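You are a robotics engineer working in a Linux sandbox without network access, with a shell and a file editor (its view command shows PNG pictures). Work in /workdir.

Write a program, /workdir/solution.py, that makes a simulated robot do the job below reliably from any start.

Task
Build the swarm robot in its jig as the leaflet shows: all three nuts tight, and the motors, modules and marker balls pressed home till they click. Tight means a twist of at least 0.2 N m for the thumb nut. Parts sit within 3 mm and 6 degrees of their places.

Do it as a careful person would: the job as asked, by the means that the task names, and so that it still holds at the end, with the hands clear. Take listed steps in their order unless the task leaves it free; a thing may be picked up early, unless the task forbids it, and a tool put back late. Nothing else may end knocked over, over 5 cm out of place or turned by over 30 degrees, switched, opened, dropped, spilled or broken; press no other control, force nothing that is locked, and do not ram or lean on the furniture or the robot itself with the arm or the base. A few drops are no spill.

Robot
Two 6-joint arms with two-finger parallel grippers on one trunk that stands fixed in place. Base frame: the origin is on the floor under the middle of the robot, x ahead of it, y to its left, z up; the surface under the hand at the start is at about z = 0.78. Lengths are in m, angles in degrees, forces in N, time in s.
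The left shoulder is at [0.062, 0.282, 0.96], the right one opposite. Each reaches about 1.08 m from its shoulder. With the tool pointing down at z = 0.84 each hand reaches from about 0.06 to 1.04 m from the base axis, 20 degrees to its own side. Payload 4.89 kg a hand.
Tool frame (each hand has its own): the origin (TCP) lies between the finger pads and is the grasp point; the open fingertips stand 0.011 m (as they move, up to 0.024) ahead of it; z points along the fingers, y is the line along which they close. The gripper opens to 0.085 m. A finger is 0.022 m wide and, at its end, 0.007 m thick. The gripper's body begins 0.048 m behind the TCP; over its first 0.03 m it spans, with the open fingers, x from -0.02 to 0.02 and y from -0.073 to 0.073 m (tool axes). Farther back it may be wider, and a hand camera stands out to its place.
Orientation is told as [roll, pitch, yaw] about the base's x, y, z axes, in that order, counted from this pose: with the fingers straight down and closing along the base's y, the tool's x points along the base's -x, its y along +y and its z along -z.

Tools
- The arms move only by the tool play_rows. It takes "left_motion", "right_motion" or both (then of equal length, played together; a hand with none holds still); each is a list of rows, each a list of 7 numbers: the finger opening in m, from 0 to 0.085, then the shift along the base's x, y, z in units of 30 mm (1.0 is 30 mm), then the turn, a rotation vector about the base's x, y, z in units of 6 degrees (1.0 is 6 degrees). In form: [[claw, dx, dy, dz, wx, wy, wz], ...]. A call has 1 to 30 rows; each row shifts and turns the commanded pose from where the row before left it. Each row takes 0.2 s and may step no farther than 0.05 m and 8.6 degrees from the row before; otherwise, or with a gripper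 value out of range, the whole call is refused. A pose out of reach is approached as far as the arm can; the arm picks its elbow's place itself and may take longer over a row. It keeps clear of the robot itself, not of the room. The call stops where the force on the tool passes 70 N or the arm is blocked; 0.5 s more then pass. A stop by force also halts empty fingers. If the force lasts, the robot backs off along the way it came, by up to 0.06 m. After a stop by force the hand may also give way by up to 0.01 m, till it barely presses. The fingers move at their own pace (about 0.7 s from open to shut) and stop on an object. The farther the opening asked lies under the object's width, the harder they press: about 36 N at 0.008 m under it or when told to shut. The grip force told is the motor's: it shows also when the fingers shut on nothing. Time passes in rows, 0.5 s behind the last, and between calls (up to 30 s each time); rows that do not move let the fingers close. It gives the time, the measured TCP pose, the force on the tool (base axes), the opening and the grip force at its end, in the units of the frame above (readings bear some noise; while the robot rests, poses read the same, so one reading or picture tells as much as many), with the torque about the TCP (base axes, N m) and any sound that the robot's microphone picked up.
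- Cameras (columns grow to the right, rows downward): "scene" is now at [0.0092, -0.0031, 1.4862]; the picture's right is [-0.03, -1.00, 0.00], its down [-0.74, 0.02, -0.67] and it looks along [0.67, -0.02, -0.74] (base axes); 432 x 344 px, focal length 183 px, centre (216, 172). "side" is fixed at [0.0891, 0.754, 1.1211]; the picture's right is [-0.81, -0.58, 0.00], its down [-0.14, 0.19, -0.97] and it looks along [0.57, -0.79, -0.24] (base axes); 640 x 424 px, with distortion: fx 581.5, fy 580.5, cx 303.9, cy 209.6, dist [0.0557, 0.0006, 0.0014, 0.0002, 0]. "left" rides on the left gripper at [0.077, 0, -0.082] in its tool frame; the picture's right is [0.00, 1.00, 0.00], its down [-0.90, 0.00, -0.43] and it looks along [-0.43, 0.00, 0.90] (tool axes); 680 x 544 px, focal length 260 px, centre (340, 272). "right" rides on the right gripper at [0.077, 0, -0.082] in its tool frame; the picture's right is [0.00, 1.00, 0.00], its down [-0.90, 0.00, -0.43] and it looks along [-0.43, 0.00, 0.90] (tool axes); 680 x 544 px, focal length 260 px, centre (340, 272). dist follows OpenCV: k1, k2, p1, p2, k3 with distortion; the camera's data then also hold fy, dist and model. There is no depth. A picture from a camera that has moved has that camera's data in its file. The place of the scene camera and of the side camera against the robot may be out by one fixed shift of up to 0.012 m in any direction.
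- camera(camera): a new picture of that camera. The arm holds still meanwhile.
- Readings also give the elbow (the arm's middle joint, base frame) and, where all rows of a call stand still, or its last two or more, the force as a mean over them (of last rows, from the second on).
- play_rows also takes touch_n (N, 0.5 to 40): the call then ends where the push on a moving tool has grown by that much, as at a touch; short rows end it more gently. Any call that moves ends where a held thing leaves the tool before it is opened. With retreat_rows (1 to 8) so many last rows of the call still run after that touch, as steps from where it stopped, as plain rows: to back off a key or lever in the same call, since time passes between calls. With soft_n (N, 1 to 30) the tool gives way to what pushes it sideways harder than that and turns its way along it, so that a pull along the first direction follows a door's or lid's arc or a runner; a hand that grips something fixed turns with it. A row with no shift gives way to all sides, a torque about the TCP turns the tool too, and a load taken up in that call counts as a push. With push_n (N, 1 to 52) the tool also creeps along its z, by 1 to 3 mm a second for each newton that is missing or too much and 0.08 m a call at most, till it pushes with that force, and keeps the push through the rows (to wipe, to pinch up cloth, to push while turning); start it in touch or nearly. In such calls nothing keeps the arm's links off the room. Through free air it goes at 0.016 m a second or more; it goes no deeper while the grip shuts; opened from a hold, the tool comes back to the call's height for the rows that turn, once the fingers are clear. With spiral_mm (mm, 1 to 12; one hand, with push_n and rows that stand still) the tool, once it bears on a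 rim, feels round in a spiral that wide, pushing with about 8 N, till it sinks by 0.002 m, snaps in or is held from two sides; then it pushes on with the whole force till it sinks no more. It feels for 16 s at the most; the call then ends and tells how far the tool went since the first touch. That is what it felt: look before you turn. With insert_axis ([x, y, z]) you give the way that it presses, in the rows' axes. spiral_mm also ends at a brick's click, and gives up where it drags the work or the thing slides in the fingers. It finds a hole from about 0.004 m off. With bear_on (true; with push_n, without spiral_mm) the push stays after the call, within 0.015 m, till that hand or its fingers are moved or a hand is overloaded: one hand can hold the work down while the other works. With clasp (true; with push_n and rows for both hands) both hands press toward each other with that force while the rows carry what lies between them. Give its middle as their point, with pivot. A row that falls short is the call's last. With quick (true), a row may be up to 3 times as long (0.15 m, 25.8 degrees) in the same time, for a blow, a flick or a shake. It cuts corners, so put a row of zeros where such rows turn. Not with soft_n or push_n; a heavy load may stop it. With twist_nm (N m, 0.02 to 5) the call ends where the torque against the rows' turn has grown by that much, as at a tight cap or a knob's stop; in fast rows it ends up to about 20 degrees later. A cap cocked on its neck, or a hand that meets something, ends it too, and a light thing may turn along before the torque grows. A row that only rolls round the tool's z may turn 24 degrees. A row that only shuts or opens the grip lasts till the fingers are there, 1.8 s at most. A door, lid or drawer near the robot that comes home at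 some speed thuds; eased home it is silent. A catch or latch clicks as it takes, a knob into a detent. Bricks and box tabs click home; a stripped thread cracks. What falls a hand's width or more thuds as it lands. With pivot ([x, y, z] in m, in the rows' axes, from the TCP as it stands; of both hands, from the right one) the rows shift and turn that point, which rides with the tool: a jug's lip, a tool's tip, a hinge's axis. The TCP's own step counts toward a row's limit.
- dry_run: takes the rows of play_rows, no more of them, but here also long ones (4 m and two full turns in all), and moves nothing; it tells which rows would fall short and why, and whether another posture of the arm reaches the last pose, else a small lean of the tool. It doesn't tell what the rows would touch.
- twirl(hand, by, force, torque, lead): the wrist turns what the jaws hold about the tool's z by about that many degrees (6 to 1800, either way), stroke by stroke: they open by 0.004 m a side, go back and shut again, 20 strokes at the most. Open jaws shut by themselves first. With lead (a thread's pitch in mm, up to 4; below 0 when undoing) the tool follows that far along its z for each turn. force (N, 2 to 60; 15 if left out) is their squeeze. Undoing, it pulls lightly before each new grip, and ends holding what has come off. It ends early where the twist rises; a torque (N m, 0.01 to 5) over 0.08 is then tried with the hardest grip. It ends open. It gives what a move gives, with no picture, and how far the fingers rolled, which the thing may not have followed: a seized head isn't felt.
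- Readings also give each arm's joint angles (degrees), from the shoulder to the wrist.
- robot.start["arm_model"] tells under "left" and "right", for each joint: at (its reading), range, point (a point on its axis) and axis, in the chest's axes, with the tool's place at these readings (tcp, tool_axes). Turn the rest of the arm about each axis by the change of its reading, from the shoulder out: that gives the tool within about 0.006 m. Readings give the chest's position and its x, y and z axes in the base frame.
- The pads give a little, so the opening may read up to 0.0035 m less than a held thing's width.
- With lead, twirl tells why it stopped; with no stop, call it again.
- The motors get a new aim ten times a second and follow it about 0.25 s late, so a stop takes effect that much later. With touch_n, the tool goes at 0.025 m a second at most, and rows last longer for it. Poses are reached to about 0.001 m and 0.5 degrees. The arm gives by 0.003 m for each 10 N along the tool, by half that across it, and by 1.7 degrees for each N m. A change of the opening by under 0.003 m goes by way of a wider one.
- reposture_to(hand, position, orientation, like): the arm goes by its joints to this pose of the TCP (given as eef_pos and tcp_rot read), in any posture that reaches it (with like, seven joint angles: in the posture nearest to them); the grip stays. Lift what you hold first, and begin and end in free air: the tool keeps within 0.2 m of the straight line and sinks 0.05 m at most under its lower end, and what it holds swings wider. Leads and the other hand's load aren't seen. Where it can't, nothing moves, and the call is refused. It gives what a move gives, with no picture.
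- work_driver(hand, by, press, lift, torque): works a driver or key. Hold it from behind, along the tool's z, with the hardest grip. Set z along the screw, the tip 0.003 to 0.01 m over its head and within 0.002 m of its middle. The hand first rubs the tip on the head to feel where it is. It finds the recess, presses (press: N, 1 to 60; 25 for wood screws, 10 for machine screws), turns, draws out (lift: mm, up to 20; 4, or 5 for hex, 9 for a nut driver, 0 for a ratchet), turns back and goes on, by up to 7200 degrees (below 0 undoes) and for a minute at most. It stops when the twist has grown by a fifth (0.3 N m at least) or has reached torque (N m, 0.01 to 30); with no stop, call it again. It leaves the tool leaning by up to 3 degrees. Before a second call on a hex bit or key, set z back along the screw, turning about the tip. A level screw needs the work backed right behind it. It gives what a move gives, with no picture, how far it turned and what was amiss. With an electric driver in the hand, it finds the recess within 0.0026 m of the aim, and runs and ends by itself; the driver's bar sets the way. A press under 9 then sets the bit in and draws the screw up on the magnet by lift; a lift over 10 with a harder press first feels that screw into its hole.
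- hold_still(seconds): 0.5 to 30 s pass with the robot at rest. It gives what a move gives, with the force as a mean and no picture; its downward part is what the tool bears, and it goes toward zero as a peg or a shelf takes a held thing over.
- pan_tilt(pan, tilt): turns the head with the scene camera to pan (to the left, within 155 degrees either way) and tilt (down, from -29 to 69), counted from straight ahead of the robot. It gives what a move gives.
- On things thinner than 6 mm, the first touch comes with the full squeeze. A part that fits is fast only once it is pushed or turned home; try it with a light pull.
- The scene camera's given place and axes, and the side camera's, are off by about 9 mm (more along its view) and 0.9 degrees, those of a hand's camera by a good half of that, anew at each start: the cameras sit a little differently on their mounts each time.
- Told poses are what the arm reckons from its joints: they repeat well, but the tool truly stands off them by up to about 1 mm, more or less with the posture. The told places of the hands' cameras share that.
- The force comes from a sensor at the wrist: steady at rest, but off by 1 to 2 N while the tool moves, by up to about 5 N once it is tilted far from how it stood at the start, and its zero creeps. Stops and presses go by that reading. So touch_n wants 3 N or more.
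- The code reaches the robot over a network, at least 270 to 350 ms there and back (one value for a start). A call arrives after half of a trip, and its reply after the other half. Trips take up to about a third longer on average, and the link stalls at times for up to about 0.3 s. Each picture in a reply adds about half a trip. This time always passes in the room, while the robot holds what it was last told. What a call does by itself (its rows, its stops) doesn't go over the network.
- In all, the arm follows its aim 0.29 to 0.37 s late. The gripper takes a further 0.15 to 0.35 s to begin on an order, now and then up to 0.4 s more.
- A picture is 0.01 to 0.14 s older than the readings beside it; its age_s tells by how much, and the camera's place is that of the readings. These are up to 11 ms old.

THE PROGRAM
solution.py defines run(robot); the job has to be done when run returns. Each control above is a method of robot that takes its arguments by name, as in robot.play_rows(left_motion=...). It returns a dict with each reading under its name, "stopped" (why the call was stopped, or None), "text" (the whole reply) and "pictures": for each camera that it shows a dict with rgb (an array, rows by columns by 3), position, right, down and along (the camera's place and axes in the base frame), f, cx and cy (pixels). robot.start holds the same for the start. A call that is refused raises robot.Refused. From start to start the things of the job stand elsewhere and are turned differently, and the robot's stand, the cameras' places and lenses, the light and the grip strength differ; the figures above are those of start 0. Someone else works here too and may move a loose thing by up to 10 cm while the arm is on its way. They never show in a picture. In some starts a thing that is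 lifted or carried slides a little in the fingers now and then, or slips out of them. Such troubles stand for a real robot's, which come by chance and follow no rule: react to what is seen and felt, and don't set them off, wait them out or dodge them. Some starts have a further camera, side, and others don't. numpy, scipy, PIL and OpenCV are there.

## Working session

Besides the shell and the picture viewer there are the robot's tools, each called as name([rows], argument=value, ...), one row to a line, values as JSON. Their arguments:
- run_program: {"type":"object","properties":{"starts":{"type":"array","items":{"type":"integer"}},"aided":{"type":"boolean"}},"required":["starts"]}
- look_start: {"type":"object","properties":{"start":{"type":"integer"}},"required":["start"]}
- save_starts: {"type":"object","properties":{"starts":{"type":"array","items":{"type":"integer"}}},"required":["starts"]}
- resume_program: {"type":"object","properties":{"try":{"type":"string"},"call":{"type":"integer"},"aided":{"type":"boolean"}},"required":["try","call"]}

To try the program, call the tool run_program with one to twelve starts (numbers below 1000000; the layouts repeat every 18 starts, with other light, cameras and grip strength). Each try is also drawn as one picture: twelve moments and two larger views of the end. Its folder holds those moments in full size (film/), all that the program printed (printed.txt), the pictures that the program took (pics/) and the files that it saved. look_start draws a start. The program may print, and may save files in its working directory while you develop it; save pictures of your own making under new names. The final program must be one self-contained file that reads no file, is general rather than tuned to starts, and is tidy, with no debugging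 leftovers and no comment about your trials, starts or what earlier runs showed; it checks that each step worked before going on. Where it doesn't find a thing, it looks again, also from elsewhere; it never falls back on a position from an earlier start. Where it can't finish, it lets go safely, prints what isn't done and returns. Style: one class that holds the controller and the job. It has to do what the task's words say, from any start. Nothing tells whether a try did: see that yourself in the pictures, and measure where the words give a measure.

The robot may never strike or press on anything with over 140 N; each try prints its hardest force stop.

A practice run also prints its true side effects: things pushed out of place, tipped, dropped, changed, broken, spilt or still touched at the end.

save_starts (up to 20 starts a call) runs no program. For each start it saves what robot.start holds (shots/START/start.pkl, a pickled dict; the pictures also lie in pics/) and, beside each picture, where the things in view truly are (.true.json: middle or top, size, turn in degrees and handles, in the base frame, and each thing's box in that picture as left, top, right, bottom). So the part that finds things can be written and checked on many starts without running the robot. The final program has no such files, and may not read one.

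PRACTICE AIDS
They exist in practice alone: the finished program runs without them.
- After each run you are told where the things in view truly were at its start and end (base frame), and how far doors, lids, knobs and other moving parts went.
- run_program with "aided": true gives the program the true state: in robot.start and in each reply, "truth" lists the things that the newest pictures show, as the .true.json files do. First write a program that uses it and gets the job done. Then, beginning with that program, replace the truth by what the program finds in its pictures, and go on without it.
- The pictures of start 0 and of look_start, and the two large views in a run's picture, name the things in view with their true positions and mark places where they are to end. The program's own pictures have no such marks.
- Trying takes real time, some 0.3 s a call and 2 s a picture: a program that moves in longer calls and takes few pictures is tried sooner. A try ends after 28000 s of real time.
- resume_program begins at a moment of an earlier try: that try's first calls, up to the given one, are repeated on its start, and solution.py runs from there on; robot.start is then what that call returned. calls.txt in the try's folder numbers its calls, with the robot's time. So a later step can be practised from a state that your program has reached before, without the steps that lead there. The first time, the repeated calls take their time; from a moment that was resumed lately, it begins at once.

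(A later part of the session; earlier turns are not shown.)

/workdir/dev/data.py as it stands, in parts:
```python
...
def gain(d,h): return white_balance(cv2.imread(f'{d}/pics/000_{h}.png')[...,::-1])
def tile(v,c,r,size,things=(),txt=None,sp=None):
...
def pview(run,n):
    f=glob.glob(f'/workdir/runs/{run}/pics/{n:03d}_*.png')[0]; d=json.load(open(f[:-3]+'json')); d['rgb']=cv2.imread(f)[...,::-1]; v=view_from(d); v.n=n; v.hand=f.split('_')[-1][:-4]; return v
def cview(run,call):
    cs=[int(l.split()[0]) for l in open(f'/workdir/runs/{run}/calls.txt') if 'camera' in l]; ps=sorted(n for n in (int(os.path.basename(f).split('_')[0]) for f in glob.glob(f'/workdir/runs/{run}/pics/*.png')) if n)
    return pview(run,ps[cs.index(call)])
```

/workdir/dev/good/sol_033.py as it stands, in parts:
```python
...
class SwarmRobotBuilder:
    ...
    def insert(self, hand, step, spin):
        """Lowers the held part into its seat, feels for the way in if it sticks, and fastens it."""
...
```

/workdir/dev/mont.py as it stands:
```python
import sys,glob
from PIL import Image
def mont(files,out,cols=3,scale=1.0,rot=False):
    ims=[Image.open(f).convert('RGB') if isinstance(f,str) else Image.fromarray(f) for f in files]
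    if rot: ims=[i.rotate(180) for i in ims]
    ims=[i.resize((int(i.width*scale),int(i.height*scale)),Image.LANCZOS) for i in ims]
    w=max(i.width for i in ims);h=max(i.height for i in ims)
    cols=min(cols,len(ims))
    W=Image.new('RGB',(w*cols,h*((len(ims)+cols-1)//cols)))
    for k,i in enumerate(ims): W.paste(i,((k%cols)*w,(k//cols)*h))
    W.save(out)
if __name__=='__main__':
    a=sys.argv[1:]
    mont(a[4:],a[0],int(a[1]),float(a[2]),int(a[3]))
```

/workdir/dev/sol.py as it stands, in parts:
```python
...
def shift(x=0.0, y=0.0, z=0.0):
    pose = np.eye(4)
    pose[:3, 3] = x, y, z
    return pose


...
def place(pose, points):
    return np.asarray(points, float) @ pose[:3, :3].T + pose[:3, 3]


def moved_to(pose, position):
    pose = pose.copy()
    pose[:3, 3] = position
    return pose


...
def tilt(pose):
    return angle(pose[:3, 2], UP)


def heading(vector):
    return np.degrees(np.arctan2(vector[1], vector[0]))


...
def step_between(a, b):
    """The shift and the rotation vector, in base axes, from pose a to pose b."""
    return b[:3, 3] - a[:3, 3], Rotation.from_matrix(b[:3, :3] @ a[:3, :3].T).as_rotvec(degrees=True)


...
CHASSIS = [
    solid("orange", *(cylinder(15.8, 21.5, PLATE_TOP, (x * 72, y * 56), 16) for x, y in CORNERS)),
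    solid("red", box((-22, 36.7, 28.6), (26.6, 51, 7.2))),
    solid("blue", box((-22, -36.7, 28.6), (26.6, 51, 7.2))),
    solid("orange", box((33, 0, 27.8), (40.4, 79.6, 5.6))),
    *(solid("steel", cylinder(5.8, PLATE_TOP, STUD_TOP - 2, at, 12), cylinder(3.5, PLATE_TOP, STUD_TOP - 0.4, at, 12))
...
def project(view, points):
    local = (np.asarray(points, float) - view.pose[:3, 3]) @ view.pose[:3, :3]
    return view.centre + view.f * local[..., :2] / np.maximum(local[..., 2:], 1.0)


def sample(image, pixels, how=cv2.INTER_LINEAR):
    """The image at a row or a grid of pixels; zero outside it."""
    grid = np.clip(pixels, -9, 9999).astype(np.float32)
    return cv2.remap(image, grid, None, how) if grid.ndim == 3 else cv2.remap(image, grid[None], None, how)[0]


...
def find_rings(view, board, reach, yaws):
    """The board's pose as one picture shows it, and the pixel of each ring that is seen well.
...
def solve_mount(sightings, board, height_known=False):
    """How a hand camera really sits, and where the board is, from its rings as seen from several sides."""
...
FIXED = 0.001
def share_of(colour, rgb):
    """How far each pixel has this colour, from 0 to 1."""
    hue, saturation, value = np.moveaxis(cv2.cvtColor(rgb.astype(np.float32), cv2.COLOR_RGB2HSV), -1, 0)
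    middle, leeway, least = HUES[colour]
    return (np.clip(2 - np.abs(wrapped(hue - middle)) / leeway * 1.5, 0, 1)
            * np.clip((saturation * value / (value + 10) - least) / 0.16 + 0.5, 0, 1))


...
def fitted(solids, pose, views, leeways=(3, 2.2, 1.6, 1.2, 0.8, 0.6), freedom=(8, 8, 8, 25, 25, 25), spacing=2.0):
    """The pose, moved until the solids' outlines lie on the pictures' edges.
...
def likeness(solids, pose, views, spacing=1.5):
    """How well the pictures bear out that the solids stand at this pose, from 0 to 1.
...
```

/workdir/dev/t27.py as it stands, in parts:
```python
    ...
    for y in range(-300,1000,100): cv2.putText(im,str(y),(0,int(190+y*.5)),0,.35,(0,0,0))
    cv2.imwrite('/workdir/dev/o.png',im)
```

run_program(starts=[1023,1024,1025,1026,1027,1028,1029,1030,1031,1032,1033,1034])

```text
start 1023: the program ran to its end; ended at 2028 s after 591 calls; force stops 0; side effects: none; picture: runs/034_start1023/film.png
truly, at the start (base frame, m): battery pack middle [0.527, 0.314, 0.791], turned -83.0 degrees; spacer middle [0.748, 0.529, 0.807], turned -170.0 degrees; spacer middle [0.683, 0.233, 0.807], turned -100.0 degrees; spacer middle [0.689, 0.317, 0.807], turned -105.0 degrees; circuit board middle [0.68, -0.055, 0.82], turned -90.0 degrees; gear motor middle [0.723, 0.415, 0.805], turned -158.0 degrees; gear motor middle [0.775, -0.309, 0.796], turned -129.0 degrees; thumb nut middle [0.644, 0.442, 0.796], turned -80.0 degrees; thumb nut middle [0.605, 0.228, 0.796], turned 27.0 degrees; thumb nut middle [0.541, 0.239, 0.79], turned 81.0 degrees; radio module middle [0.658, 0.562, 0.794], turned -54.0 degrees; sensor module middle [0.523, -0.109, 0.786], turned -83.0 degrees; marker ball middle [0.561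, -0.25, 0.802], turned -168.0 degrees; marker ball middle [0.632, -0.324, 0.793], turned -68.0 degrees; marker ball middle [0.803, -0.167, 0.802], turned 27.0 degrees; robot chassis middle [0.68, 0.13, 0.823], turned -90.0 degrees
truly, at the end (base frame, m): battery pack middle [0.713, 0.129, 0.817], turned -90.0 degrees; spacer middle [0.618, 0.13, 0.823], turned 162.0 degrees; spacer middle [0.742, 0.179, 0.823], turned -137.0 degrees; spacer middle [0.742, 0.079, 0.823], turned -122.0 degrees; circuit board middle [0.68, 0.13, 0.862], turned -91.0 degrees; gear motor middle [0.658, 0.177, 0.816], turned -90.0 degrees; gear motor middle [0.658, 0.083, 0.816], turned -90.0 degrees; thumb nut middle [0.618, 0.13, 0.85], turned -153.0 degrees; thumb nut middle [0.742, 0.18, 0.85], turned 49.0 degrees; thumb nut middle [0.742, 0.08, 0.85], turned 44.0 degrees; radio module middle [0.68, 0.172, 0.859], turned -91.0 degrees; sensor module middle [0.679, 0.088, 0.859], turned 89.0 degrees; marker ball middle [0.619, 0.183, 0.877], turned -125.0 degrees; marker ball middle [0.617, 0.079, 0.889], turned -41.0 degrees; marker ball middle [0.748, 0.13, 0.883], turned 52.0 degrees
The swarm robot is built.

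start 1024: the program ran to its end; ended at 1644 s after 604 calls; force stops 0; side effects: none; picture: runs/034_start1024/film.png
truly, at the start (base frame, m): battery pack middle [0.626, 0.175, 0.8], turned 41.0 degrees; spacer middle [0.568, 0.353, 0.787], turned 4.0 degrees; spacer middle [0.424, 0.058, 0.798], turned -48.0 degrees; spacer middle [0.59, 0.394, 0.787], turned 160.0 degrees; circuit board middle [0.58, -0.255, 0.82], turned -90.0 degrees; gear motor middle [0.514, 0.344, 0.801], turned -95.0 degrees; gear motor middle [0.514, -0.519, 0.796], turned -166.0 degrees; thumb nut middle [0.436, 0.114, 0.787], turned 180.0 degrees; thumb nut middle [0.483, 0.236, 0.796], turned -124.0 degrees; thumb nut middle [0.696, -0.019, 0.796], turned -49.0 degrees; radio module middle [0.451, 0.158, 0.803], turned -93.0 degrees; sensor module middle [0.652, -0.492, 0.794], turned 4.0 degrees; marker ball middle [0.55, -0.434, 0.802], turned -123.0 degrees; marker ball middle [0.423, -0.296, 0.793], turned -22.0 degrees; marker ball middle [0.425, -0.144, 0.793], turned 34.0 degrees; robot chassis middle [0.58, -0.07, 0.823], turned -90.0 degrees
truly, at the end (base frame, m): battery pack middle [0.613, -0.071, 0.817], turned -90.0 degrees; spacer middle [0.642, -0.121, 0.823], turned -32.0 degrees; spacer middle [0.642, -0.02, 0.823], turned -51.0 degrees; spacer middle [0.519, -0.07, 0.823], turned -166.0 degrees; circuit board middle [0.581, -0.07, 0.862], turned -90.0 degrees; gear motor middle [0.559, -0.023, 0.816], turned -90.0 degrees; gear motor middle [0.558, -0.117, 0.816], turned -90.0 degrees; thumb nut middle [0.642, -0.12, 0.85], turned -159.0 degrees; thumb nut middle [0.518, -0.07, 0.85], turned 139.0 degrees; thumb nut middle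 [0.643, -0.02, 0.85], turned -63.0 degrees; radio module middle [0.581, -0.028, 0.859], turned -90.0 degrees; sensor module middle [0.581, -0.112, 0.859], turned 90.0 degrees; marker ball middle [0.519, -0.122, 0.889], turned -96.0 degrees; marker ball middle [0.519, -0.018, 0.877], turned 8.0 degrees; marker ball middle [0.649, -0.07, 0.883], turned 28.0 degrees
The swarm robot is built.

start 1025: the program ran to its end; ended at 1631 s after 571 calls; force stops 0; side effects: none; picture: runs/034_start1025/film.png
truly, at the start (base frame, m): battery pack middle [0.82, 0.44, 0.797], turned 5.0 degrees; spacer middle [0.583, 0.02, 0.798], turned -80.0 degrees; spacer middle [0.83, 0.319, 0.807], turned 101.0 degrees; spacer middle [0.607, -0.122, 0.807], turned -165.0 degrees; circuit board middle [0.73, -0.155, 0.82], turned -90.0 degrees; gear motor middle [0.654, 0.269, 0.805], turned 79.0 degrees; gear motor middle [0.6, -0.342, 0.801], turned -178.0 degrees; thumb nut middle [0.63, 0.415, 0.796], turned 90.0 degrees; thumb nut middle [0.84, 0.097, 0.796], turned 120.0 degrees; thumb nut middle [0.686, 0.143, 0.796], turned 31.0 degrees; radio module middle [0.813, 0.386, 0.803], turned -162.0 degrees; sensor module middle [0.637, -0.425, 0.794], turned -74.0 degrees; marker ball middle [0.572, -0.265, 0.793], turned 149.0 degrees; marker ball middle [0.572, -0.056, 0.793], turned -125.0 degrees; marker ball middle [0.61, -0.073, 0.802], turned 0.0 degrees; robot chassis middle [0.73, 0.03, 0.823], turned -90.0 degrees
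truly, at the end (base frame, m): battery pack middle [0.762, 0.03, 0.817], turned -90.0 degrees; spacer middle [0.792, 0.079, 0.823], turned -34.0 degrees; spacer middle [0.667, 0.03, 0.823], turned 91.0 degrees; spacer middle [0.791, -0.021, 0.823], turned 151.0 degrees; circuit board middle [0.73, 0.03, 0.862], turned -90.0 degrees; gear motor middle [0.708, 0.077, 0.816], turned -90.0 degrees; gear motor middle [0.707, -0.017, 0.816], turned -91.0 degrees; thumb nut middle [0.668, 0.03, 0.85], turned -17.0 degrees; thumb nut middle [0.792, 0.079, 0.85], turned 60.0 degrees; thumb nut middle [0.791, -0.021, 0.85], turned 16.0 degrees; radio module middle [0.73, 0.072, 0.859], turned 89.0 degrees; sensor module middle [0.729, -0.012, 0.859], turned 89.0 degrees; marker ball middle [0.667, -0.021, 0.889], turned 177.0 degrees; marker ball middle [0.668, 0.083, 0.877], turned -109.0 degrees; marker ball middle [0.798, 0.03, 0.883], turned -8.0 degrees
The swarm robot is built.

start 1026: the program ran to its end; ended at 2370 s after 979 calls; force stops 0; side effects: none; picture: runs/034_start1026/film.png
truly, at the start (base frame, m): battery pack middle [0.685, 0.324, 0.8], turned -166.0 degrees; spacer middle [0.833, 0.124, 0.787], turned -90.0 degrees; spacer middle [0.788, 0.052, 0.807], turned -62.0 degrees; spacer middle [0.802, 0.261, 0.807], turned -138.0 degrees; circuit board middle [0.68, -0.205, 0.82], turned -90.0 degrees; gear motor middle [0.541, 0.307, 0.801], turned -165.0 degrees; gear motor middle [0.565, -0.392, 0.806], turned 110.0 degrees; thumb nut middle [0.526, 0.108, 0.787], turned -78.0 degrees; thumb nut middle [0.52, -0.046, 0.787], turned -125.0 degrees; thumb nut middle [0.646, 0.418, 0.787], turned 120.0 degrees; radio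 module middle [0.54, 0.178, 0.794], turned 73.0 degrees; sensor module middle [0.779, -0.438, 0.794], turned -168.0 degrees; marker ball middle [0.642, -0.357, 0.802], turned 110.0 degrees; marker ball middle [0.666, -0.434, 0.789], turned 175.0 degrees; marker ball middle [0.789, -0.095, 0.802], turned 114.0 degrees; robot chassis middle [0.68, -0.02, 0.823], turned -90.0 degrees
truly, at the end (base frame, m): battery pack middle [0.712, -0.02, 0.817], turned -90.0 degrees; spacer middle [0.742, -0.07, 0.823], turned -81.0 degrees; spacer middle [0.742, 0.03, 0.823], turned -45.0 degrees; spacer middle [0.618, -0.02, 0.823], turned -172.0 degrees; circuit board middle [0.681, -0.019, 0.862], turned -90.0 degrees; gear motor middle [0.658, 0.027, 0.816], turned -89.0 degrees; gear motor middle [0.658, -0.067, 0.816], turned -90.0 degrees; thumb nut middle [0.742, 0.03, 0.85], turned -32.0 degrees; thumb nut middle [0.742, -0.07, 0.85], turned -137.0 degrees; thumb nut middle [0.618, -0.02, 0.85], turned 12.0 degrees; radio module middle [0.68, 0.022, 0.86], turned 90.0 degrees; sensor module middle [0.681, -0.061, 0.859], turned -90.0 degrees; marker ball middle [0.619, 0.032, 0.877], turned 147.0 degrees; marker ball middle [0.619, -0.072, 0.889], turned 19.0 degrees; marker ball middle [0.749, -0.019, 0.883], turned 146.0 degrees
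Trying the red motor again: it does not click this side up.
Trying the red motor again: it does not click this side up.
Trying the red motor again: it does not click this side up.
Trying the red motor again: it does not click this side up.
Trying the blue motor again: it does not click this side up.
Trying the battery again: it does not go in.
Trying the thumb nut again: it slipped out of the fingers.
Trying the marker ball again: it is no longer where it was.
The swarm robot is built.

start 1027: the program ran to its end; ended at 1854 s after 616 calls; force stops 0; side effects: none; picture: runs/034_start1027/film.png
truly, at the start (base frame, m): battery pack middle [0.66, 0.389, 0.791], turned -133.0 degrees; spacer middle [0.572, 0.231, 0.798], turned 132.0 degrees; spacer middle [0.83, -0.18, 0.807], turned -1.0 degrees; spacer middle [0.74, 0.357, 0.798], turned -123.0 degrees; circuit board middle [0.73, -0.255, 0.82], turned -90.0 degrees; gear motor middle [0.822, 0.259, 0.805], turned -38.0 degrees; gear motor middle [0.651, -0.425, 0.809], turned 148.0 degrees; thumb nut middle [0.744, 0.252, 0.796], turned -45.0 degrees; thumb nut middle [0.706, 0.091, 0.796], turned 88.0 degrees; thumb nut middle [0.587, 0.314, 0.787], turned 3.0 degrees; radio module middle [0.654, 0.075, 0.803], turned 105.0 degrees; sensor module middle [0.575, -0.291, 0.794], turned 65.0 degrees; marker ball middle [0.609, -0.252, 0.802], turned 122.0 degrees; marker ball middle [0.577, -0.177, 0.793], turned 111.0 degrees; marker ball middle [0.731, -0.413, 0.802], turned -4.0 degrees; robot chassis middle [0.73, -0.07, 0.823], turned -90.0 degrees
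truly, at the end (base frame, m): battery pack middle [0.762, -0.07, 0.817], turned -90.0 degrees; spacer middle [0.792, -0.12, 0.823], turned 79.0 degrees; spacer middle [0.793, -0.021, 0.823], turned 1.0 degrees; spacer middle [0.669, -0.07, 0.823], turned -160.0 degrees; circuit board middle [0.73, -0.07, 0.862], turned -91.0 degrees; gear motor middle [0.708, -0.023, 0.816], turned -90.0 degrees; gear motor middle [0.708, -0.117, 0.816], turned -90.0 degrees; thumb nut middle [0.792, -0.121, 0.85], turned -42.0 degrees; thumb nut middle [0.793, -0.021, 0.85], turned 60.0 degrees; thumb nut middle [0.668, -0.07, 0.85], turned -83.0 degrees; radio module middle [0.73, -0.028, 0.859], turned 90.0 degrees; sensor module middle [0.729, -0.112, 0.859], turned 89.0 degrees; marker ball middle [0.668, -0.017, 0.877], turned 148.0 degrees; marker ball middle [0.798, -0.071, 0.883], turned 124.0 degrees; marker ball middle [0.667, -0.121, 0.889], turned 25.0 degrees
The swarm robot is built.

start 1028: the program ran to its end; ended at 1618 s after 616 calls; force stops 0; side effects: none; picture: runs/034_start1028/film.png
truly, at the start (base frame, m): battery pack middle [0.689, 0.449, 0.8], turned -170.0 degrees; spacer middle [0.79, 0.217, 0.807], turned 177.0 degrees; spacer middle [0.525, -0.01, 0.787], turned 90.0 degrees; spacer middle [0.778, 0.26, 0.807], turned 13.0 degrees; circuit board middle [0.68, -0.105, 0.82], turned -90.0 degrees; gear motor middle [0.736, 0.354, 0.805], turned -159.0 degrees; gear motor middle [0.789, -0.316, 0.801], turned -83.0 degrees; thumb nut middle [0.541, 0.071, 0.791], turned 96.0 degrees; thumb nut middle [0.528, 0.262, 0.787], turned 146.0 degrees; thumb nut middle [0.802, 0.118, 0.796], turned -152.0 degrees;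 radio module middle [0.762, 0.219, 0.803], turned 87.0 degrees; sensor module middle [0.716, -0.35, 0.792], turned 10.0 degrees; marker ball middle [0.67, -0.25, 0.802], turned -151.0 degrees; marker ball middle [0.599, -0.353, 0.793], turned -1.0 degrees; marker ball middle [0.723, -0.251, 0.802], turned 56.0 degrees; robot chassis middle [0.68, 0.08, 0.823], turned -90.0 degrees
truly, at the end (base frame, m): battery pack middle [0.713, 0.08, 0.817], turned -90.0 degrees; spacer middle [0.743, 0.129, 0.823], turned -156.0 degrees; spacer middle [0.742, 0.029, 0.823], turned 3.0 degrees; spacer middle [0.618, 0.08, 0.823], turned 3.0 degrees; circuit board middle [0.681, 0.079, 0.862], turned -90.0 degrees; gear motor middle [0.659, 0.127, 0.816], turned -90.0 degrees; gear motor middle [0.658, 0.033, 0.816], turned -90.0 degrees; thumb nut middle [0.742, 0.029, 0.85], turned -144.0 degrees; thumb nut middle [0.619, 0.08, 0.85], turned 51.0 degrees; thumb nut middle [0.743, 0.129, 0.85], turned 161.0 degrees; radio module middle [0.681, 0.121, 0.859], turned 89.0 degrees; sensor module middle [0.681, 0.037, 0.859], turned -91.0 degrees; marker ball middle [0.619, 0.132, 0.877], turned -127.0 degrees; marker ball middle [0.618, 0.028, 0.889], turned 31.0 degrees; marker ball middle [0.749, 0.079, 0.883], turned 79.0 degrees
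The swarm robot is built.

start 1029: the program ran to its end; ended at 1649 s after 598 calls; force stops 0; side effects: none; picture: runs/034_start1029/film.png
truly, at the start (base frame, m): battery pack middle [0.539, 0.346, 0.797], turned 27.0 degrees; spacer middle [0.707, 0.222, 0.807], turned -111.0 degrees; spacer middle [0.486, -0.067, 0.798], turned 151.0 degrees; spacer middle [0.508, 0.041, 0.807], turned -91.0 degrees; circuit board middle [0.63, -0.255, 0.82], turned -90.0 degrees; gear motor middle [0.515, 0.19, 0.801], turned 23.0 degrees; gear motor middle [0.679, -0.38, 0.805], turned 77.0 degrees; thumb nut middle [0.712, 0.266, 0.796], turned -40.0 degrees; thumb nut middle [0.748, -0.134, 0.796], turned -154.0 degrees; thumb nut middle [0.617, 0.233, 0.796], turned 24.0 degrees; radio module middle [0.555, 0.064, 0.803], turned 32.0 degrees; sensor module middle [0.504, -0.289, 0.803], turned 14.0 degrees; marker ball middle [0.476, -0.347, 0.793], turned 87.0 degrees; marker ball middle [0.756, -0.211, 0.802], turned -134.0 degrees; marker ball middle [0.478, -0.147, 0.793], turned 168.0 degrees; robot chassis middle [0.63, -0.07, 0.823], turned -90.0 degrees
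truly, at the end (base frame, m): battery pack middle [0.662, -0.07, 0.817], turned -90.0 degrees; spacer middle [0.567, -0.07, 0.823], turned -136.0 degrees; spacer middle [0.692, -0.12, 0.823], turned 115.0 degrees; spacer middle [0.691, -0.02, 0.823], turned -110.0 degrees; circuit board middle [0.629, -0.07, 0.862], turned -90.0 degrees; gear motor middle [0.607, -0.023, 0.816], turned -90.0 degrees; gear motor middle [0.607, -0.117, 0.816], turned -90.0 degrees; thumb nut middle [0.567, -0.07, 0.85], turned -141.0 degrees; thumb nut middle [0.691, -0.02, 0.85], turned -169.0 degrees; thumb nut middle [0.691, -0.12, 0.85], turned -61.0 degrees; radio module middle [0.629, -0.028, 0.859], turned 90.0 degrees; sensor module middle [0.629, -0.112, 0.859], turned 90.0 degrees; marker ball middle [0.567, -0.122, 0.889], turned 116.0 degrees; marker ball middle [0.697, -0.07, 0.883], turned -123.0 degrees; marker ball middle [0.567, -0.018, 0.877], turned -162.0 degrees
Trying the battery again: it does not go in.
The swarm robot is built.

start 1030: the program ran to its end; ended at 1611 s after 609 calls; force stops 0; side effects: none; picture: runs/034_start1030/film.png
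truly, at the start (base frame, m): battery pack middle [0.588, 0.358, 0.8], turned -145.0 degrees; spacer middle [0.564, 0.292, 0.807], turned -138.0 degrees; spacer middle [0.728, 0.144, 0.807], turned 147.0 degrees; spacer middle [0.806, -0.062, 0.807], turned 42.0 degrees; circuit board middle [0.68, -0.205, 0.82], turned -90.0 degrees; gear motor middle [0.537, 0.142, 0.801], turned 148.0 degrees; gear motor middle [0.688, -0.337, 0.805], turned -142.0 degrees; thumb nut middle [0.552, -0.041, 0.796], turned -24.0 degrees; thumb nut middle [0.722, 0.244, 0.796], turned 145.0 degrees; thumb nut middle [0.802, 0.114, 0.796], turned -142.0 degrees; radio module middle [0.776, 0.411, 0.792], turned -21.0 degrees; sensor module middle [0.521, -0.124, 0.794], turned 173.0 degrees; marker ball middle [0.577, -0.277, 0.802], turned 149.0 degrees; marker ball middle [0.804, -0.128, 0.802], turned 180.0 degrees; marker ball middle [0.618, -0.483, 0.793], turned -34.0 degrees; robot chassis middle [0.68, -0.02, 0.823], turned -90.0 degrees
truly, at the end (base frame, m): battery pack middle [0.713, -0.02, 0.817], turned -90.0 degrees; spacer middle [0.618, -0.021, 0.823], turned -164.0 degrees; spacer middle [0.742, -0.07, 0.823], turned 127.0 degrees; spacer middle [0.742, 0.029, 0.823], turned 57.0 degrees; circuit board middle [0.681, -0.021, 0.862], turned -90.0 degrees; gear motor middle [0.659, 0.026, 0.816], turned -90.0 degrees; gear motor middle [0.658, -0.068, 0.816], turned -90.0 degrees; thumb nut middle [0.742, -0.071, 0.85], turned -6.0 degrees; thumb nut middle [0.618, -0.021, 0.85], turned 44.0 degrees; thumb nut middle [0.743, 0.029, 0.85], turned 172.0 degrees; radio module middle [0.681, 0.021, 0.859], turned -90.0 degrees; sensor module middle [0.681, -0.063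, 0.859], turned -90.0 degrees; marker ball middle [0.619, 0.031, 0.877], turned -178.0 degrees; marker ball middle [0.749, -0.021, 0.883], turned -164.0 degrees; marker ball middle [0.619, -0.073, 0.889], turned 2.0 degrees
Trying the marker ball again: it slipped out of the fingers.
The swarm robot is built.

start 1031: the program ran to its end; ended at 2037 s after 683 calls; force stops 0; side effects: none; picture: runs/034_start1031/film.png
truly, at the start (base frame, m): battery pack middle [0.639, 0.506, 0.796], turned 61.0 degrees; spacer middle [0.852, 0.165, 0.807], turned -130.0 degrees; spacer middle [0.857, 0.061, 0.807], turned 142.0 degrees; spacer middle [0.617, 0.103, 0.807], turned -88.0 degrees; circuit board middle [0.73, -0.105, 0.82], turned -90.0 degrees; gear motor middle [0.669, 0.376, 0.805], turned 6.0 degrees; gear motor middle [0.838, -0.334, 0.801], turned 119.0 degrees; thumb nut middle [0.578, 0.326, 0.787], turned -59.0 degrees; thumb nut middle [0.591, 0.276, 0.789], turned -169.0 degrees; thumb nut middle [0.73, 0.425, 0.796], turned 47.0 degrees; radio module middle [0.72, 0.511, 0.794], turned -177.0 degrees; sensor module middle [0.58, -0.333, 0.794], turned 81.0 degrees; marker ball middle [0.584, 0.02, 0.793], turned 86.0 degrees; marker ball middle [0.586, -0.04, 0.789], turned -74.0 degrees; marker ball middle [0.632, -0.376, 0.793], turned -55.0 degrees; robot chassis middle [0.73, 0.08, 0.823], turned -90.0 degrees
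truly, at the end (base frame, m): battery pack middle [0.762, 0.08, 0.817], turned -90.0 degrees; spacer middle [0.792, 0.129, 0.823], turned -103.0 degrees; spacer middle [0.792, 0.029, 0.823], turned 134.0 degrees; spacer middle [0.668, 0.081, 0.823], turned -90.0 degrees; circuit board middle [0.73, 0.08, 0.862], turned -90.0 degrees; gear motor middle [0.708, 0.127, 0.816], turned -90.0 degrees; gear motor middle [0.708, 0.033, 0.816], turned -90.0 degrees; thumb nut middle [0.792, 0.03, 0.85], turned -149.0 degrees; thumb nut middle [0.792, 0.13, 0.85], turned 143.0 degrees; thumb nut middle [0.668, 0.08, 0.85], turned -56.0 degrees; radio module middle [0.73, 0.122, 0.859], turned 89.0 degrees; sensor module middle [0.729, 0.038, 0.859], turned 89.0 degrees; marker ball middle [0.798, 0.08, 0.883], turned 94.0 degrees; marker ball middle [0.668, 0.133, 0.877], turned -156.0 degrees; marker ball middle [0.667, 0.029, 0.889], turned -19.0 degrees
Trying the red motor again: it does not click this side up.
Trying the thumb nut again: it is no longer where it was.
The swarm robot is built.

start 1032: the program ran to its end; ended at 106 s after 49 calls; force stops 0; side effects: none; picture: runs/034_start1032/film.png
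truly, at the start (base frame, m): battery pack middle [0.612, 0.2, 0.8], turned -119.0 degrees; spacer middle [0.751, 0.161, 0.807], turned 8.0 degrees; spacer middle [0.604, -0.068, 0.807], turned -147.0 degrees; spacer middle [0.64, 0.415, 0.807], turned 150.0 degrees; circuit board middle [0.63, -0.155, 0.82], turned -90.0 degrees; gear motor middle [0.717, 0.382, 0.805], turned 145.0 degrees; gear motor middle [0.701, -0.38, 0.801], turned 24.0 degrees; thumb nut middle [0.52, 0.266, 0.796], turned 146.0 degrees; thumb nut middle [0.47, 0.007, 0.787], turned -122.0 degrees; thumb nut middle [0.742, 0.005, 0.796], turned -168.0 degrees; radio module middle [0.67, 0.136, 0.803], turned -180.0 degrees; sensor module middle [0.542, -0.365, 0.803], turned -84.0 degrees; marker ball middle [0.525, -0.086, 0.802], turned 129.0 degrees; marker ball middle [0.609, -0.306, 0.802], turned -95.0 degrees; marker ball middle [0.476, -0.063, 0.793], turned -8.0 degrees; robot chassis middle [0.63, 0.03, 0.823], turned -90.0 degrees
truly, at the end (base frame, m): battery pack middle [0.612, 0.2, 0.8], turned -119.0 degrees; spacer middle [0.751, 0.161, 0.807], turned 8.0 degrees; spacer middle [0.604, -0.068, 0.807], turned -147.0 degrees; spacer middle [0.64, 0.415, 0.807], turned 150.0 degrees; circuit board middle [0.63, -0.155, 0.82], turned -90.0 degrees; gear motor middle [0.717, 0.382, 0.805], turned 145.0 degrees; gear motor middle [0.701, -0.38, 0.801], turned 24.0 degrees; thumb nut middle [0.52, 0.266, 0.796], turned 146.0 degrees; thumb nut middle [0.47, 0.007, 0.787], turned -122.0 degrees; thumb nut middle [0.742, 0.005, 0.796], turned -168.0 degrees; radio module middle [0.67, 0.136, 0.803], turned -180.0 degrees; sensor module middle [0.542, -0.365, 0.803], turned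 -84.0 degrees; marker ball middle [0.525, -0.086, 0.802], turned 129.0 degrees; marker ball middle [0.609, -0.306, 0.802], turned -95.0 degrees; marker ball middle [0.476, -0.063, 0.793], turned -8.0 degrees
Stopping: the jig is not where it was. Not done: red motor, blue motor, battery, spacer, spacer, spacer, circuit board, thumb nut, thumb nut, thumb nut, radio module, sensor module, marker ball, marker ball, marker ball.

start 1033: the program ran to its end; ended at 1807 s after 655 calls; force stops 0; side effects: none; picture: runs/034_start1033/film.png
truly, at the start (base frame, m): battery pack middle [0.752, 0.349, 0.8], turned 113.0 degrees; spacer middle [0.599, 0.424, 0.807], turned 162.0 degrees; spacer middle [0.749, -0.01, 0.807], turned -131.0 degrees; spacer middle [0.651, 0.422, 0.807], turned 162.0 degrees; circuit board middle [0.63, -0.155, 0.82], turned -90.0 degrees; gear motor middle [0.644, 0.168, 0.805], turned -141.0 degrees; gear motor middle [0.698, -0.426, 0.796], turned 142.0 degrees; thumb nut middle [0.722, 0.142, 0.796], turned 33.0 degrees; thumb nut middle [0.715, 0.426, 0.796], turned 87.0 degrees; thumb nut middle [0.518, 0.297, 0.796], turned -20.0 degrees; radio module middle [0.521, 0.451, 0.794], turned 14.0 degrees; sensor module middle [0.633, -0.354, 0.803], turned -164.0 degrees; marker ball middle [0.586, -0.417, 0.793], turned -107.0 degrees; marker ball middle [0.755, -0.295, 0.802], turned -50.0 degrees; marker ball middle [0.486, -0.218, 0.789], turned -74.0 degrees; robot chassis middle [0.63, 0.03, 0.823], turned -90.0 degrees
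truly, at the end (base frame, m): battery pack middle [0.663, 0.029, 0.817], turned -90.0 degrees; spacer middle [0.569, 0.029, 0.823], turned 115.0 degrees; spacer middle [0.693, 0.079, 0.823], turned -95.0 degrees; spacer middle [0.693, -0.021, 0.823], turned 114.0 degrees; circuit board middle [0.631, 0.029, 0.862], turned -90.0 degrees; gear motor middle [0.609, 0.076, 0.816], turned -90.0 degrees; gear motor middle [0.609, -0.018, 0.816], turned -90.0 degrees; thumb nut middle [0.693, 0.079, 0.85], turned -44.0 degrees; thumb nut middle [0.569, 0.029, 0.85], turned -34.0 degrees; thumb nut middle [0.693, -0.021, 0.85], turned -113.0 degrees; radio module middle [0.631, 0.071, 0.859], turned -90.0 degrees; sensor module middle [0.631, -0.012, 0.859], turned -90.0 degrees; marker ball middle [0.569, -0.023, 0.889], turned -67.0 degrees; marker ball middle [0.699, 0.029, 0.883], turned -18.0 degrees; marker ball middle [0.569, 0.081, 0.877], turned -65.0 degrees
Trying the battery again: it slipped out of the fingers.
Trying the battery again: it does not go in.
The swarm robot is built.

start 1034: the program ran to its end; ended at 1807 s after 687 calls; force stops 0; side effects: none; picture: runs/034_start1034/film.png
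truly, at the start (base frame, m): battery pack middle [0.752, 0.49, 0.8], turned 42.0 degrees; spacer middle [0.525, 0.282, 0.798], turned 82.0 degrees; spacer middle [0.617, 0.499, 0.807], turned 135.0 degrees; spacer middle [0.537, 0.447, 0.798], turned -34.0 degrees; circuit board middle [0.68, -0.055, 0.82], turned -90.0 degrees; gear motor middle [0.602, 0.265, 0.805], turned 167.0 degrees; gear motor middle [0.587, -0.305, 0.796], turned -22.0 degrees; thumb nut middle [0.566, 0.503, 0.796], turned 67.0 degrees; thumb nut middle [0.608, 0.445, 0.796], turned 163.0 degrees; thumb nut middle [0.796, 0.01, 0.796], turned 30.0 degrees; radio module middle [0.713, 0.566, 0.794], turned 81.0 degrees; sensor module middle [0.685, -0.186, 0.803], turned -21.0 degrees; marker ball middle [0.653, 0.035, 0.802], turned 36.0 degrees; marker ball middle [0.716, -0.265, 0.802], turned 10.0 degrees; marker ball middle [0.535, -0.169, 0.789], turned -100.0 degrees; robot chassis middle [0.68, 0.13, 0.823], turned -90.0 degrees
truly, at the end (base frame, m): battery pack middle [0.713, 0.13, 0.817], turned -90.0 degrees; spacer middle [0.742, 0.18, 0.823], turned 97.0 degrees; spacer middle [0.618, 0.13, 0.823], turned 95.0 degrees; spacer middle [0.743, 0.08, 0.823], turned -64.0 degrees; circuit board middle [0.68, 0.13, 0.862], turned -90.0 degrees; gear motor middle [0.658, 0.177, 0.816], turned -90.0 degrees; gear motor middle [0.658, 0.083, 0.816], turned -90.0 degrees; thumb nut middle [0.618, 0.13, 0.85], turned -49.0 degrees; thumb nut middle [0.742, 0.08, 0.85], turned 27.0 degrees; thumb nut middle [0.742, 0.18, 0.85], turned -4.0 degrees; radio module middle [0.68, 0.172, 0.859], turned -90.0 degrees; sensor module middle [0.68, 0.088, 0.859], turned 90.0 degrees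; marker ball middle [0.748, 0.13, 0.883], turned -74.0 degrees; marker ball middle [0.618, 0.077, 0.889], turned 45.0 degrees; marker ball middle [0.618, 0.181, 0.877], turned 23.0 degrees
Trying the battery again: it slipped out of the fingers.
Trying the marker ball again: it slipped out of the fingers.
The swarm robot is built.
```

```bash
cd /workdir; cat runs/034_start1032/calls.txt | paste - - - -; python3 - <<'E'
import sys; sys.path.insert(0,'dev')
from data import *
run='034_start1032'
fs=sorted(glob.glob(f'runs/{run}/pics/*.png')); print([os.path.basename(f) for f in fs])
ims=[]
for f in fs:
    im=cv2.resize(cv2.imread(f),(340,272)); cv2.putText(im,os.path.basename(f),(3,14),0,0.45,(0,255,255),1); ims.append(im)
while len(ims)%4: ims.append(ims[0]*0)
cv2.imwrite('dev/o.png',np.vstack([np.hstack(ims[i:i+4]) for i in range(0,len(ims),4)]))
E
```

```text
1 3.0 s play_rows	2 6.0 s play_rows	3 7.4 s pan_tilt	4 7.7 s camera
5 12.6 s play_rows	6 12.9 s camera	7 17.6 s play_rows	8 18.0 s camera
9 20.9 s play_rows	10 21.2 s camera	11 24.3 s play_rows	12 24.7 s camera
13 27.8 s play_rows	14 28.3 s camera	15 31.1 s play_rows	16 31.5 s camera
17 36.1 s play_rows	18 37.7 s play_rows	19 40.9 s play_rows	20 42.5 s play_rows
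21 44.3 s play_rows	22 45.7 s play_rows	23 50.8 s play_rows	24 53.9 s play_rows
25 54.2 s camera	26 58.6 s play_rows	27 58.9 s camera	28 61.8 s play_rows
29 62.2 s camera	30 65.3 s play_rows	31 65.7 s camera	32 68.8 s play_rows
33 69.2 s camera	34 72.2 s play_rows	35 72.5 s camera	36 76.5 s play_rows
37 78.2 s play_rows	38 81.6 s play_rows	39 83.3 s play_rows	40 85.0 s play_rows
41 86.5 s play_rows	42 90.2 s play_rows	43 94.0 s play_rows	44 94.4 s camera
45 97.2 s play_rows	46 97.6 s camera	47 100.2 s play_rows	48 100.6 s camera
49 106.1 s play_rows			
['000_left.png', '000_right.png', '000_scene.png', '000_side.png', '005_scene.png', '007_left.png', '010_left.png', '013_left.png', '016_left.png', '018_left.png', '021_left.png', '033_right.png', '036_right.png', '038_right.png', '041_right.png', '043_right.png', '046_right.png', '058_left.png', '061_left.png', '063_left.png']
```

View /workdir/dev/o.png

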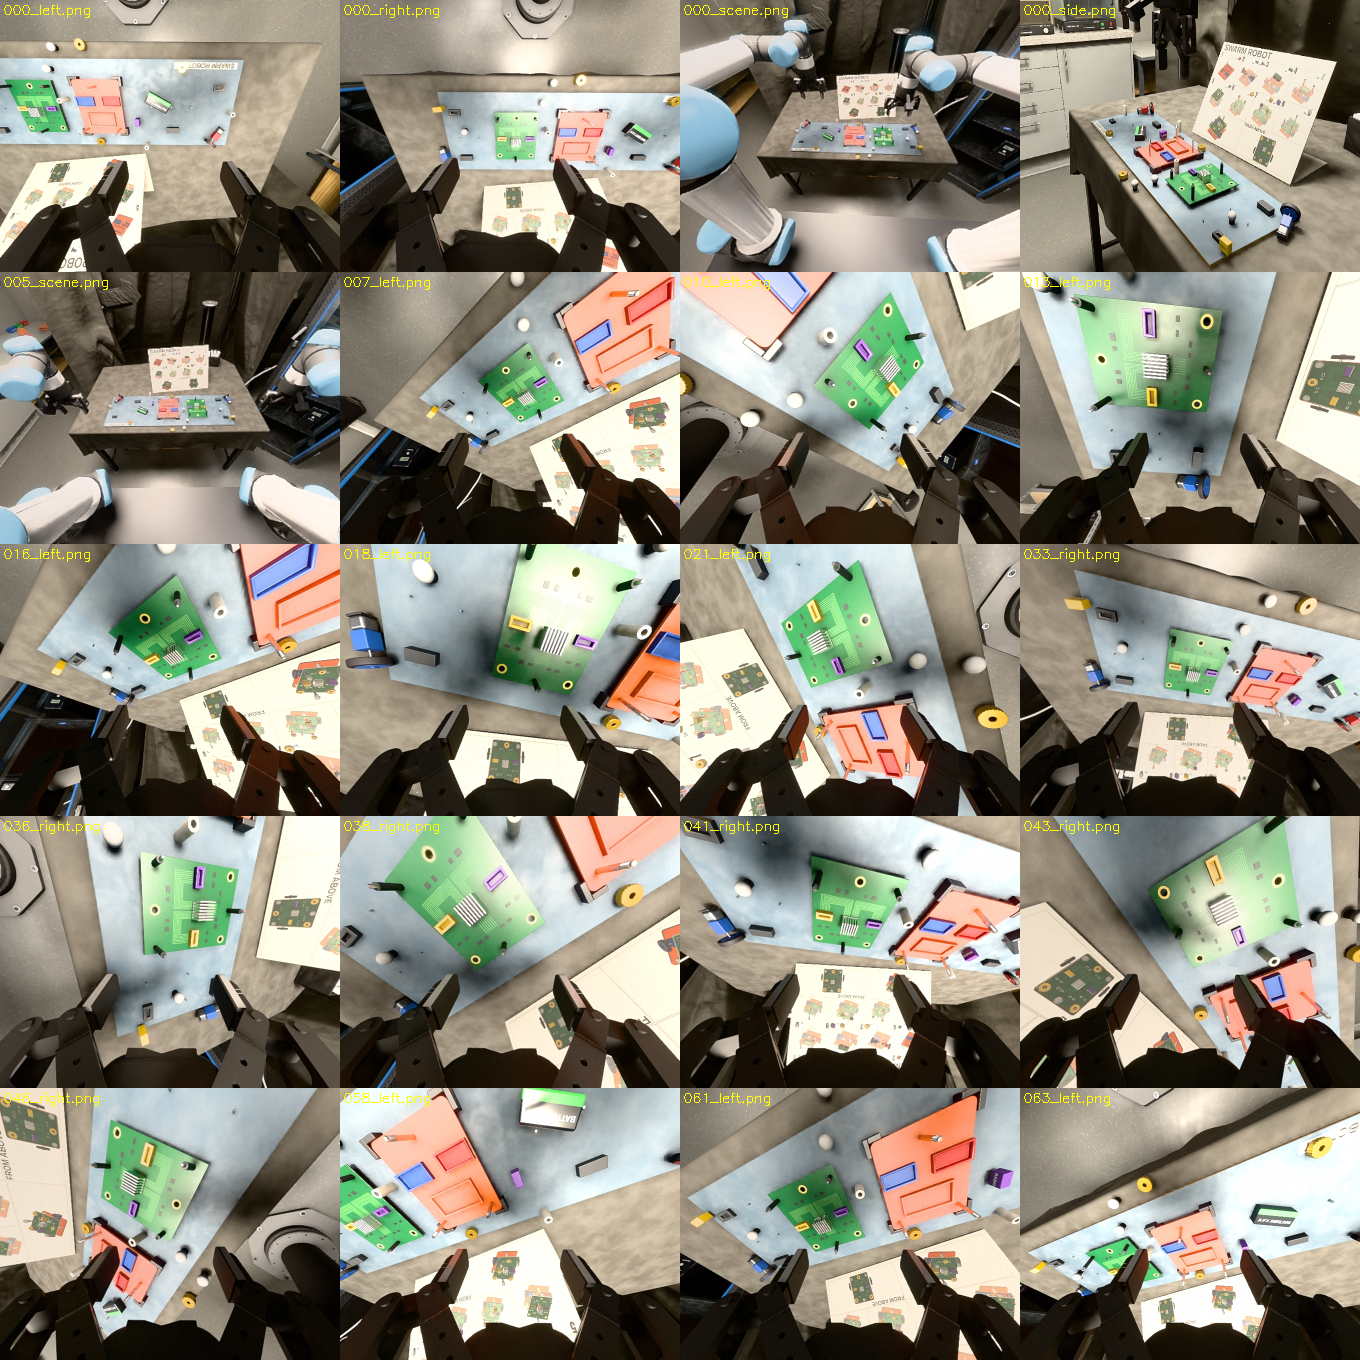

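```bash
cd /workdir && cat dev/fake.py; cat > dev/t39.py <<'E'
import sys; sys.path.insert(0,'/workdir/dev')
from data import *
run='034_start1032'
true=shift(630,-155,801.3); J=shift(630,30,780)
M={}
for hand,ns in (('left',(7,10,13,16,18,21)),('right',(33,36,38,41,43,46))):
    V=[pview(run,n) for n in ns]
    board,_=find_rings(V[0],true,85,range(0,360,3)); print(hand,'overview',board[:3,3],heading(board[:3,0]))
    S=[(v,find_rings(v,board,45,range(-6,7,2))[1]) for v in V[1:]]
    print([sorted(r) for _,r in S])
    m,b,mis=solve_mount(S,board); print(' free',np.r_[step_between(np.eye(4),m)],b[:3,3],heading(b[:3,0]),tilt(b),mis)
    m,b,mis=solve_mount(S,moved_to(b,(*b[:2,3],801.3)),True); print(' felt',np.r_[step_between(np.eye(4),m)],b[:3,3],heading(b[:3,0]),tilt(b),mis)
    M[hand]=m
V=[pview(run,n) for n in (58,61,63)]
for v in V: v.pose=v.pose@M['left']; v.gain=gain('/workdir/runs/'+run,'left')
print(V[0].gain)
pose=fitted(CHASSIS,J,V,(6,4,2.5,1.5,1,.6),(7,7,5,FIXED,FIXED,3.5),3.0); print(pose[:3,3],heading(pose[:3,0]),likeness(CHASSIS,pose,V,3.0),[likeness(CHASSIS,pose,[v],3.0) for v in V])
for v in V:
    px=sample(v.rgb,project(v,place(pose,[(50,30,25),(-50,30,25),(-50,-30,25),(60,-20,25)])))*v.gain
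    print(px, cv2.cvtColor(px[None].astype(np.float32),cv2.COLOR_RGB2HSV)[0], share_of('orange',px[None]))
cv2.imwrite('/workdir/dev/o.png',np.hstack([tile(v,place(pose,(0,0,25)),120,440,[(CHASSIS,pose)]) for v in V])[...,::-1])
E
python3 dev/t39.py
```

```text
"""Kinematics-only stand-in for the robot, to catch plain bugs before a run."""
import pickle,numpy as np,copy
from scipy.spatial.transform import Rotation as Rot
class Fake:
    class Refused(Exception): pass
    def __init__(s,n):
        s.start=pickle.load(open(f'/workdir/shots/{n}/start.pkl','rb')); s.d=copy.deepcopy(s.start); s.t=0
    def play_rows(s,**k):
        for h in ('left','right'):
            rows=k.get(h+'_motion') or []
            assert len(rows)<=30
            for r in rows:
                assert np.linalg.norm(r[1:4])*30<=50 and np.linalg.norm(r[4:])*6<=8.6,r
                s.d[h+'_eef_pos']=list(np.array(s.d[h+'_eef_pos'])+np.array(r[1:4])*0.03)
                s.d[h+'_tcp_rot']=list((Rot.from_rotvec(np.array(r[4:])*6,degrees=True)*Rot.from_euler('xyz',s.d[h+'_tcp_rot'],degrees=True)).as_euler('xyz',degrees=True)); s.d[h+'_grip_width']=r[0]; s.t+=0.2
            if rows: s.t+=0.9
        return s.d
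    def camera(s,camera):
        R=Rot.from_euler('xyz',s.d[camera+'_tcp_rot'],degrees=True).as_matrix()@np.diag([-1.,1,-1])
        return {'pictures':{camera:{**s.start['pictures'][camera],'position':s.d[camera+'_eef_pos']+R@[.0769,0,-.08145],'right':R@[0,1,0],'down':R@[-.9,0,-.43],'along':R@[-.43,0,.9]}}}
left overview [ 633.  -152.   801.3] 0.0
[[0, 1, 2], [0, 1, 2], [0, 1, 2], [0, 1], [0, 1, 2]]
 free [-4.2  -0.92 -2.21 -0.09 -0.04 -0.46] [ 630.58 -154.22  800.75] 0.02105101014216527 0.08817663422407988 0.04295823683241906
 felt [-4.33 -1.01 -2.94 -0.19 -0.01 -0.47] [ 630.45 -154.12  801.28] 0.04294680542207586 0.1251003155812536 0.07766440755722215
right overview [ 629.  -157.   801.3] 0.0
[[0, 1, 2], [0, 1, 2], [0, 1, 2], [0, 1, 2], [0, 1, 2]]
 free [ 3.65  3.44  0.21  0.41 -0.16 -0.41] [ 630.03 -153.21  801.43] 0.024653161289255328 0.20408823018990147 0.08355992299721038
 felt [ 3.65  3.41  0.36  0.42 -0.16 -0.41] [ 630.06 -153.21  801.31] 0.02688238076577647 0.2224120846714429 0.06743809396752454
[0.94 1.   1.14]
[630.25  30.73 779.82] 0.0669630169069243 0.35151659802609 [np.float64(0.46050592489669145), np.float64(0.478132308412043), np.float64(0.11331415946776852)]
[[233.52 120.    58.38]
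 [238.21 199.   199.17]
 [239.15 206.   210.62]
 [239.15 186.   179.71]] [[ 21.11   0.75 233.52]
 [359.74   0.16 238.21]
 [351.64   0.14 239.15]
 [  6.35   0.25 239.15]] [[1.   0.   0.   0.03]]
[[234.46 163.   149.95]
 [239.15 144.   115.61]
 [239.15 172.   164.83]
 [236.33 173.   171.7 ]] [[  9.27   0.36 234.46]
 [ 13.79   0.52 239.15]
 [  5.79   0.31 239.15]
 [  1.21   0.27 236.33]] [[0.52 1.   0.11 0.  ]]
[[239.15 201.   195.74]
 [239.15 208.   208.33]
 [239.15 206.   203.75]
 [239.15 232.   234.65]] [[  7.28   0.18 239.15]
 [359.37   0.13 239.15]
 [  3.82   0.15 239.15]
 [337.71   0.03 239.15]] [[0. 0. 0. 0.]]
```

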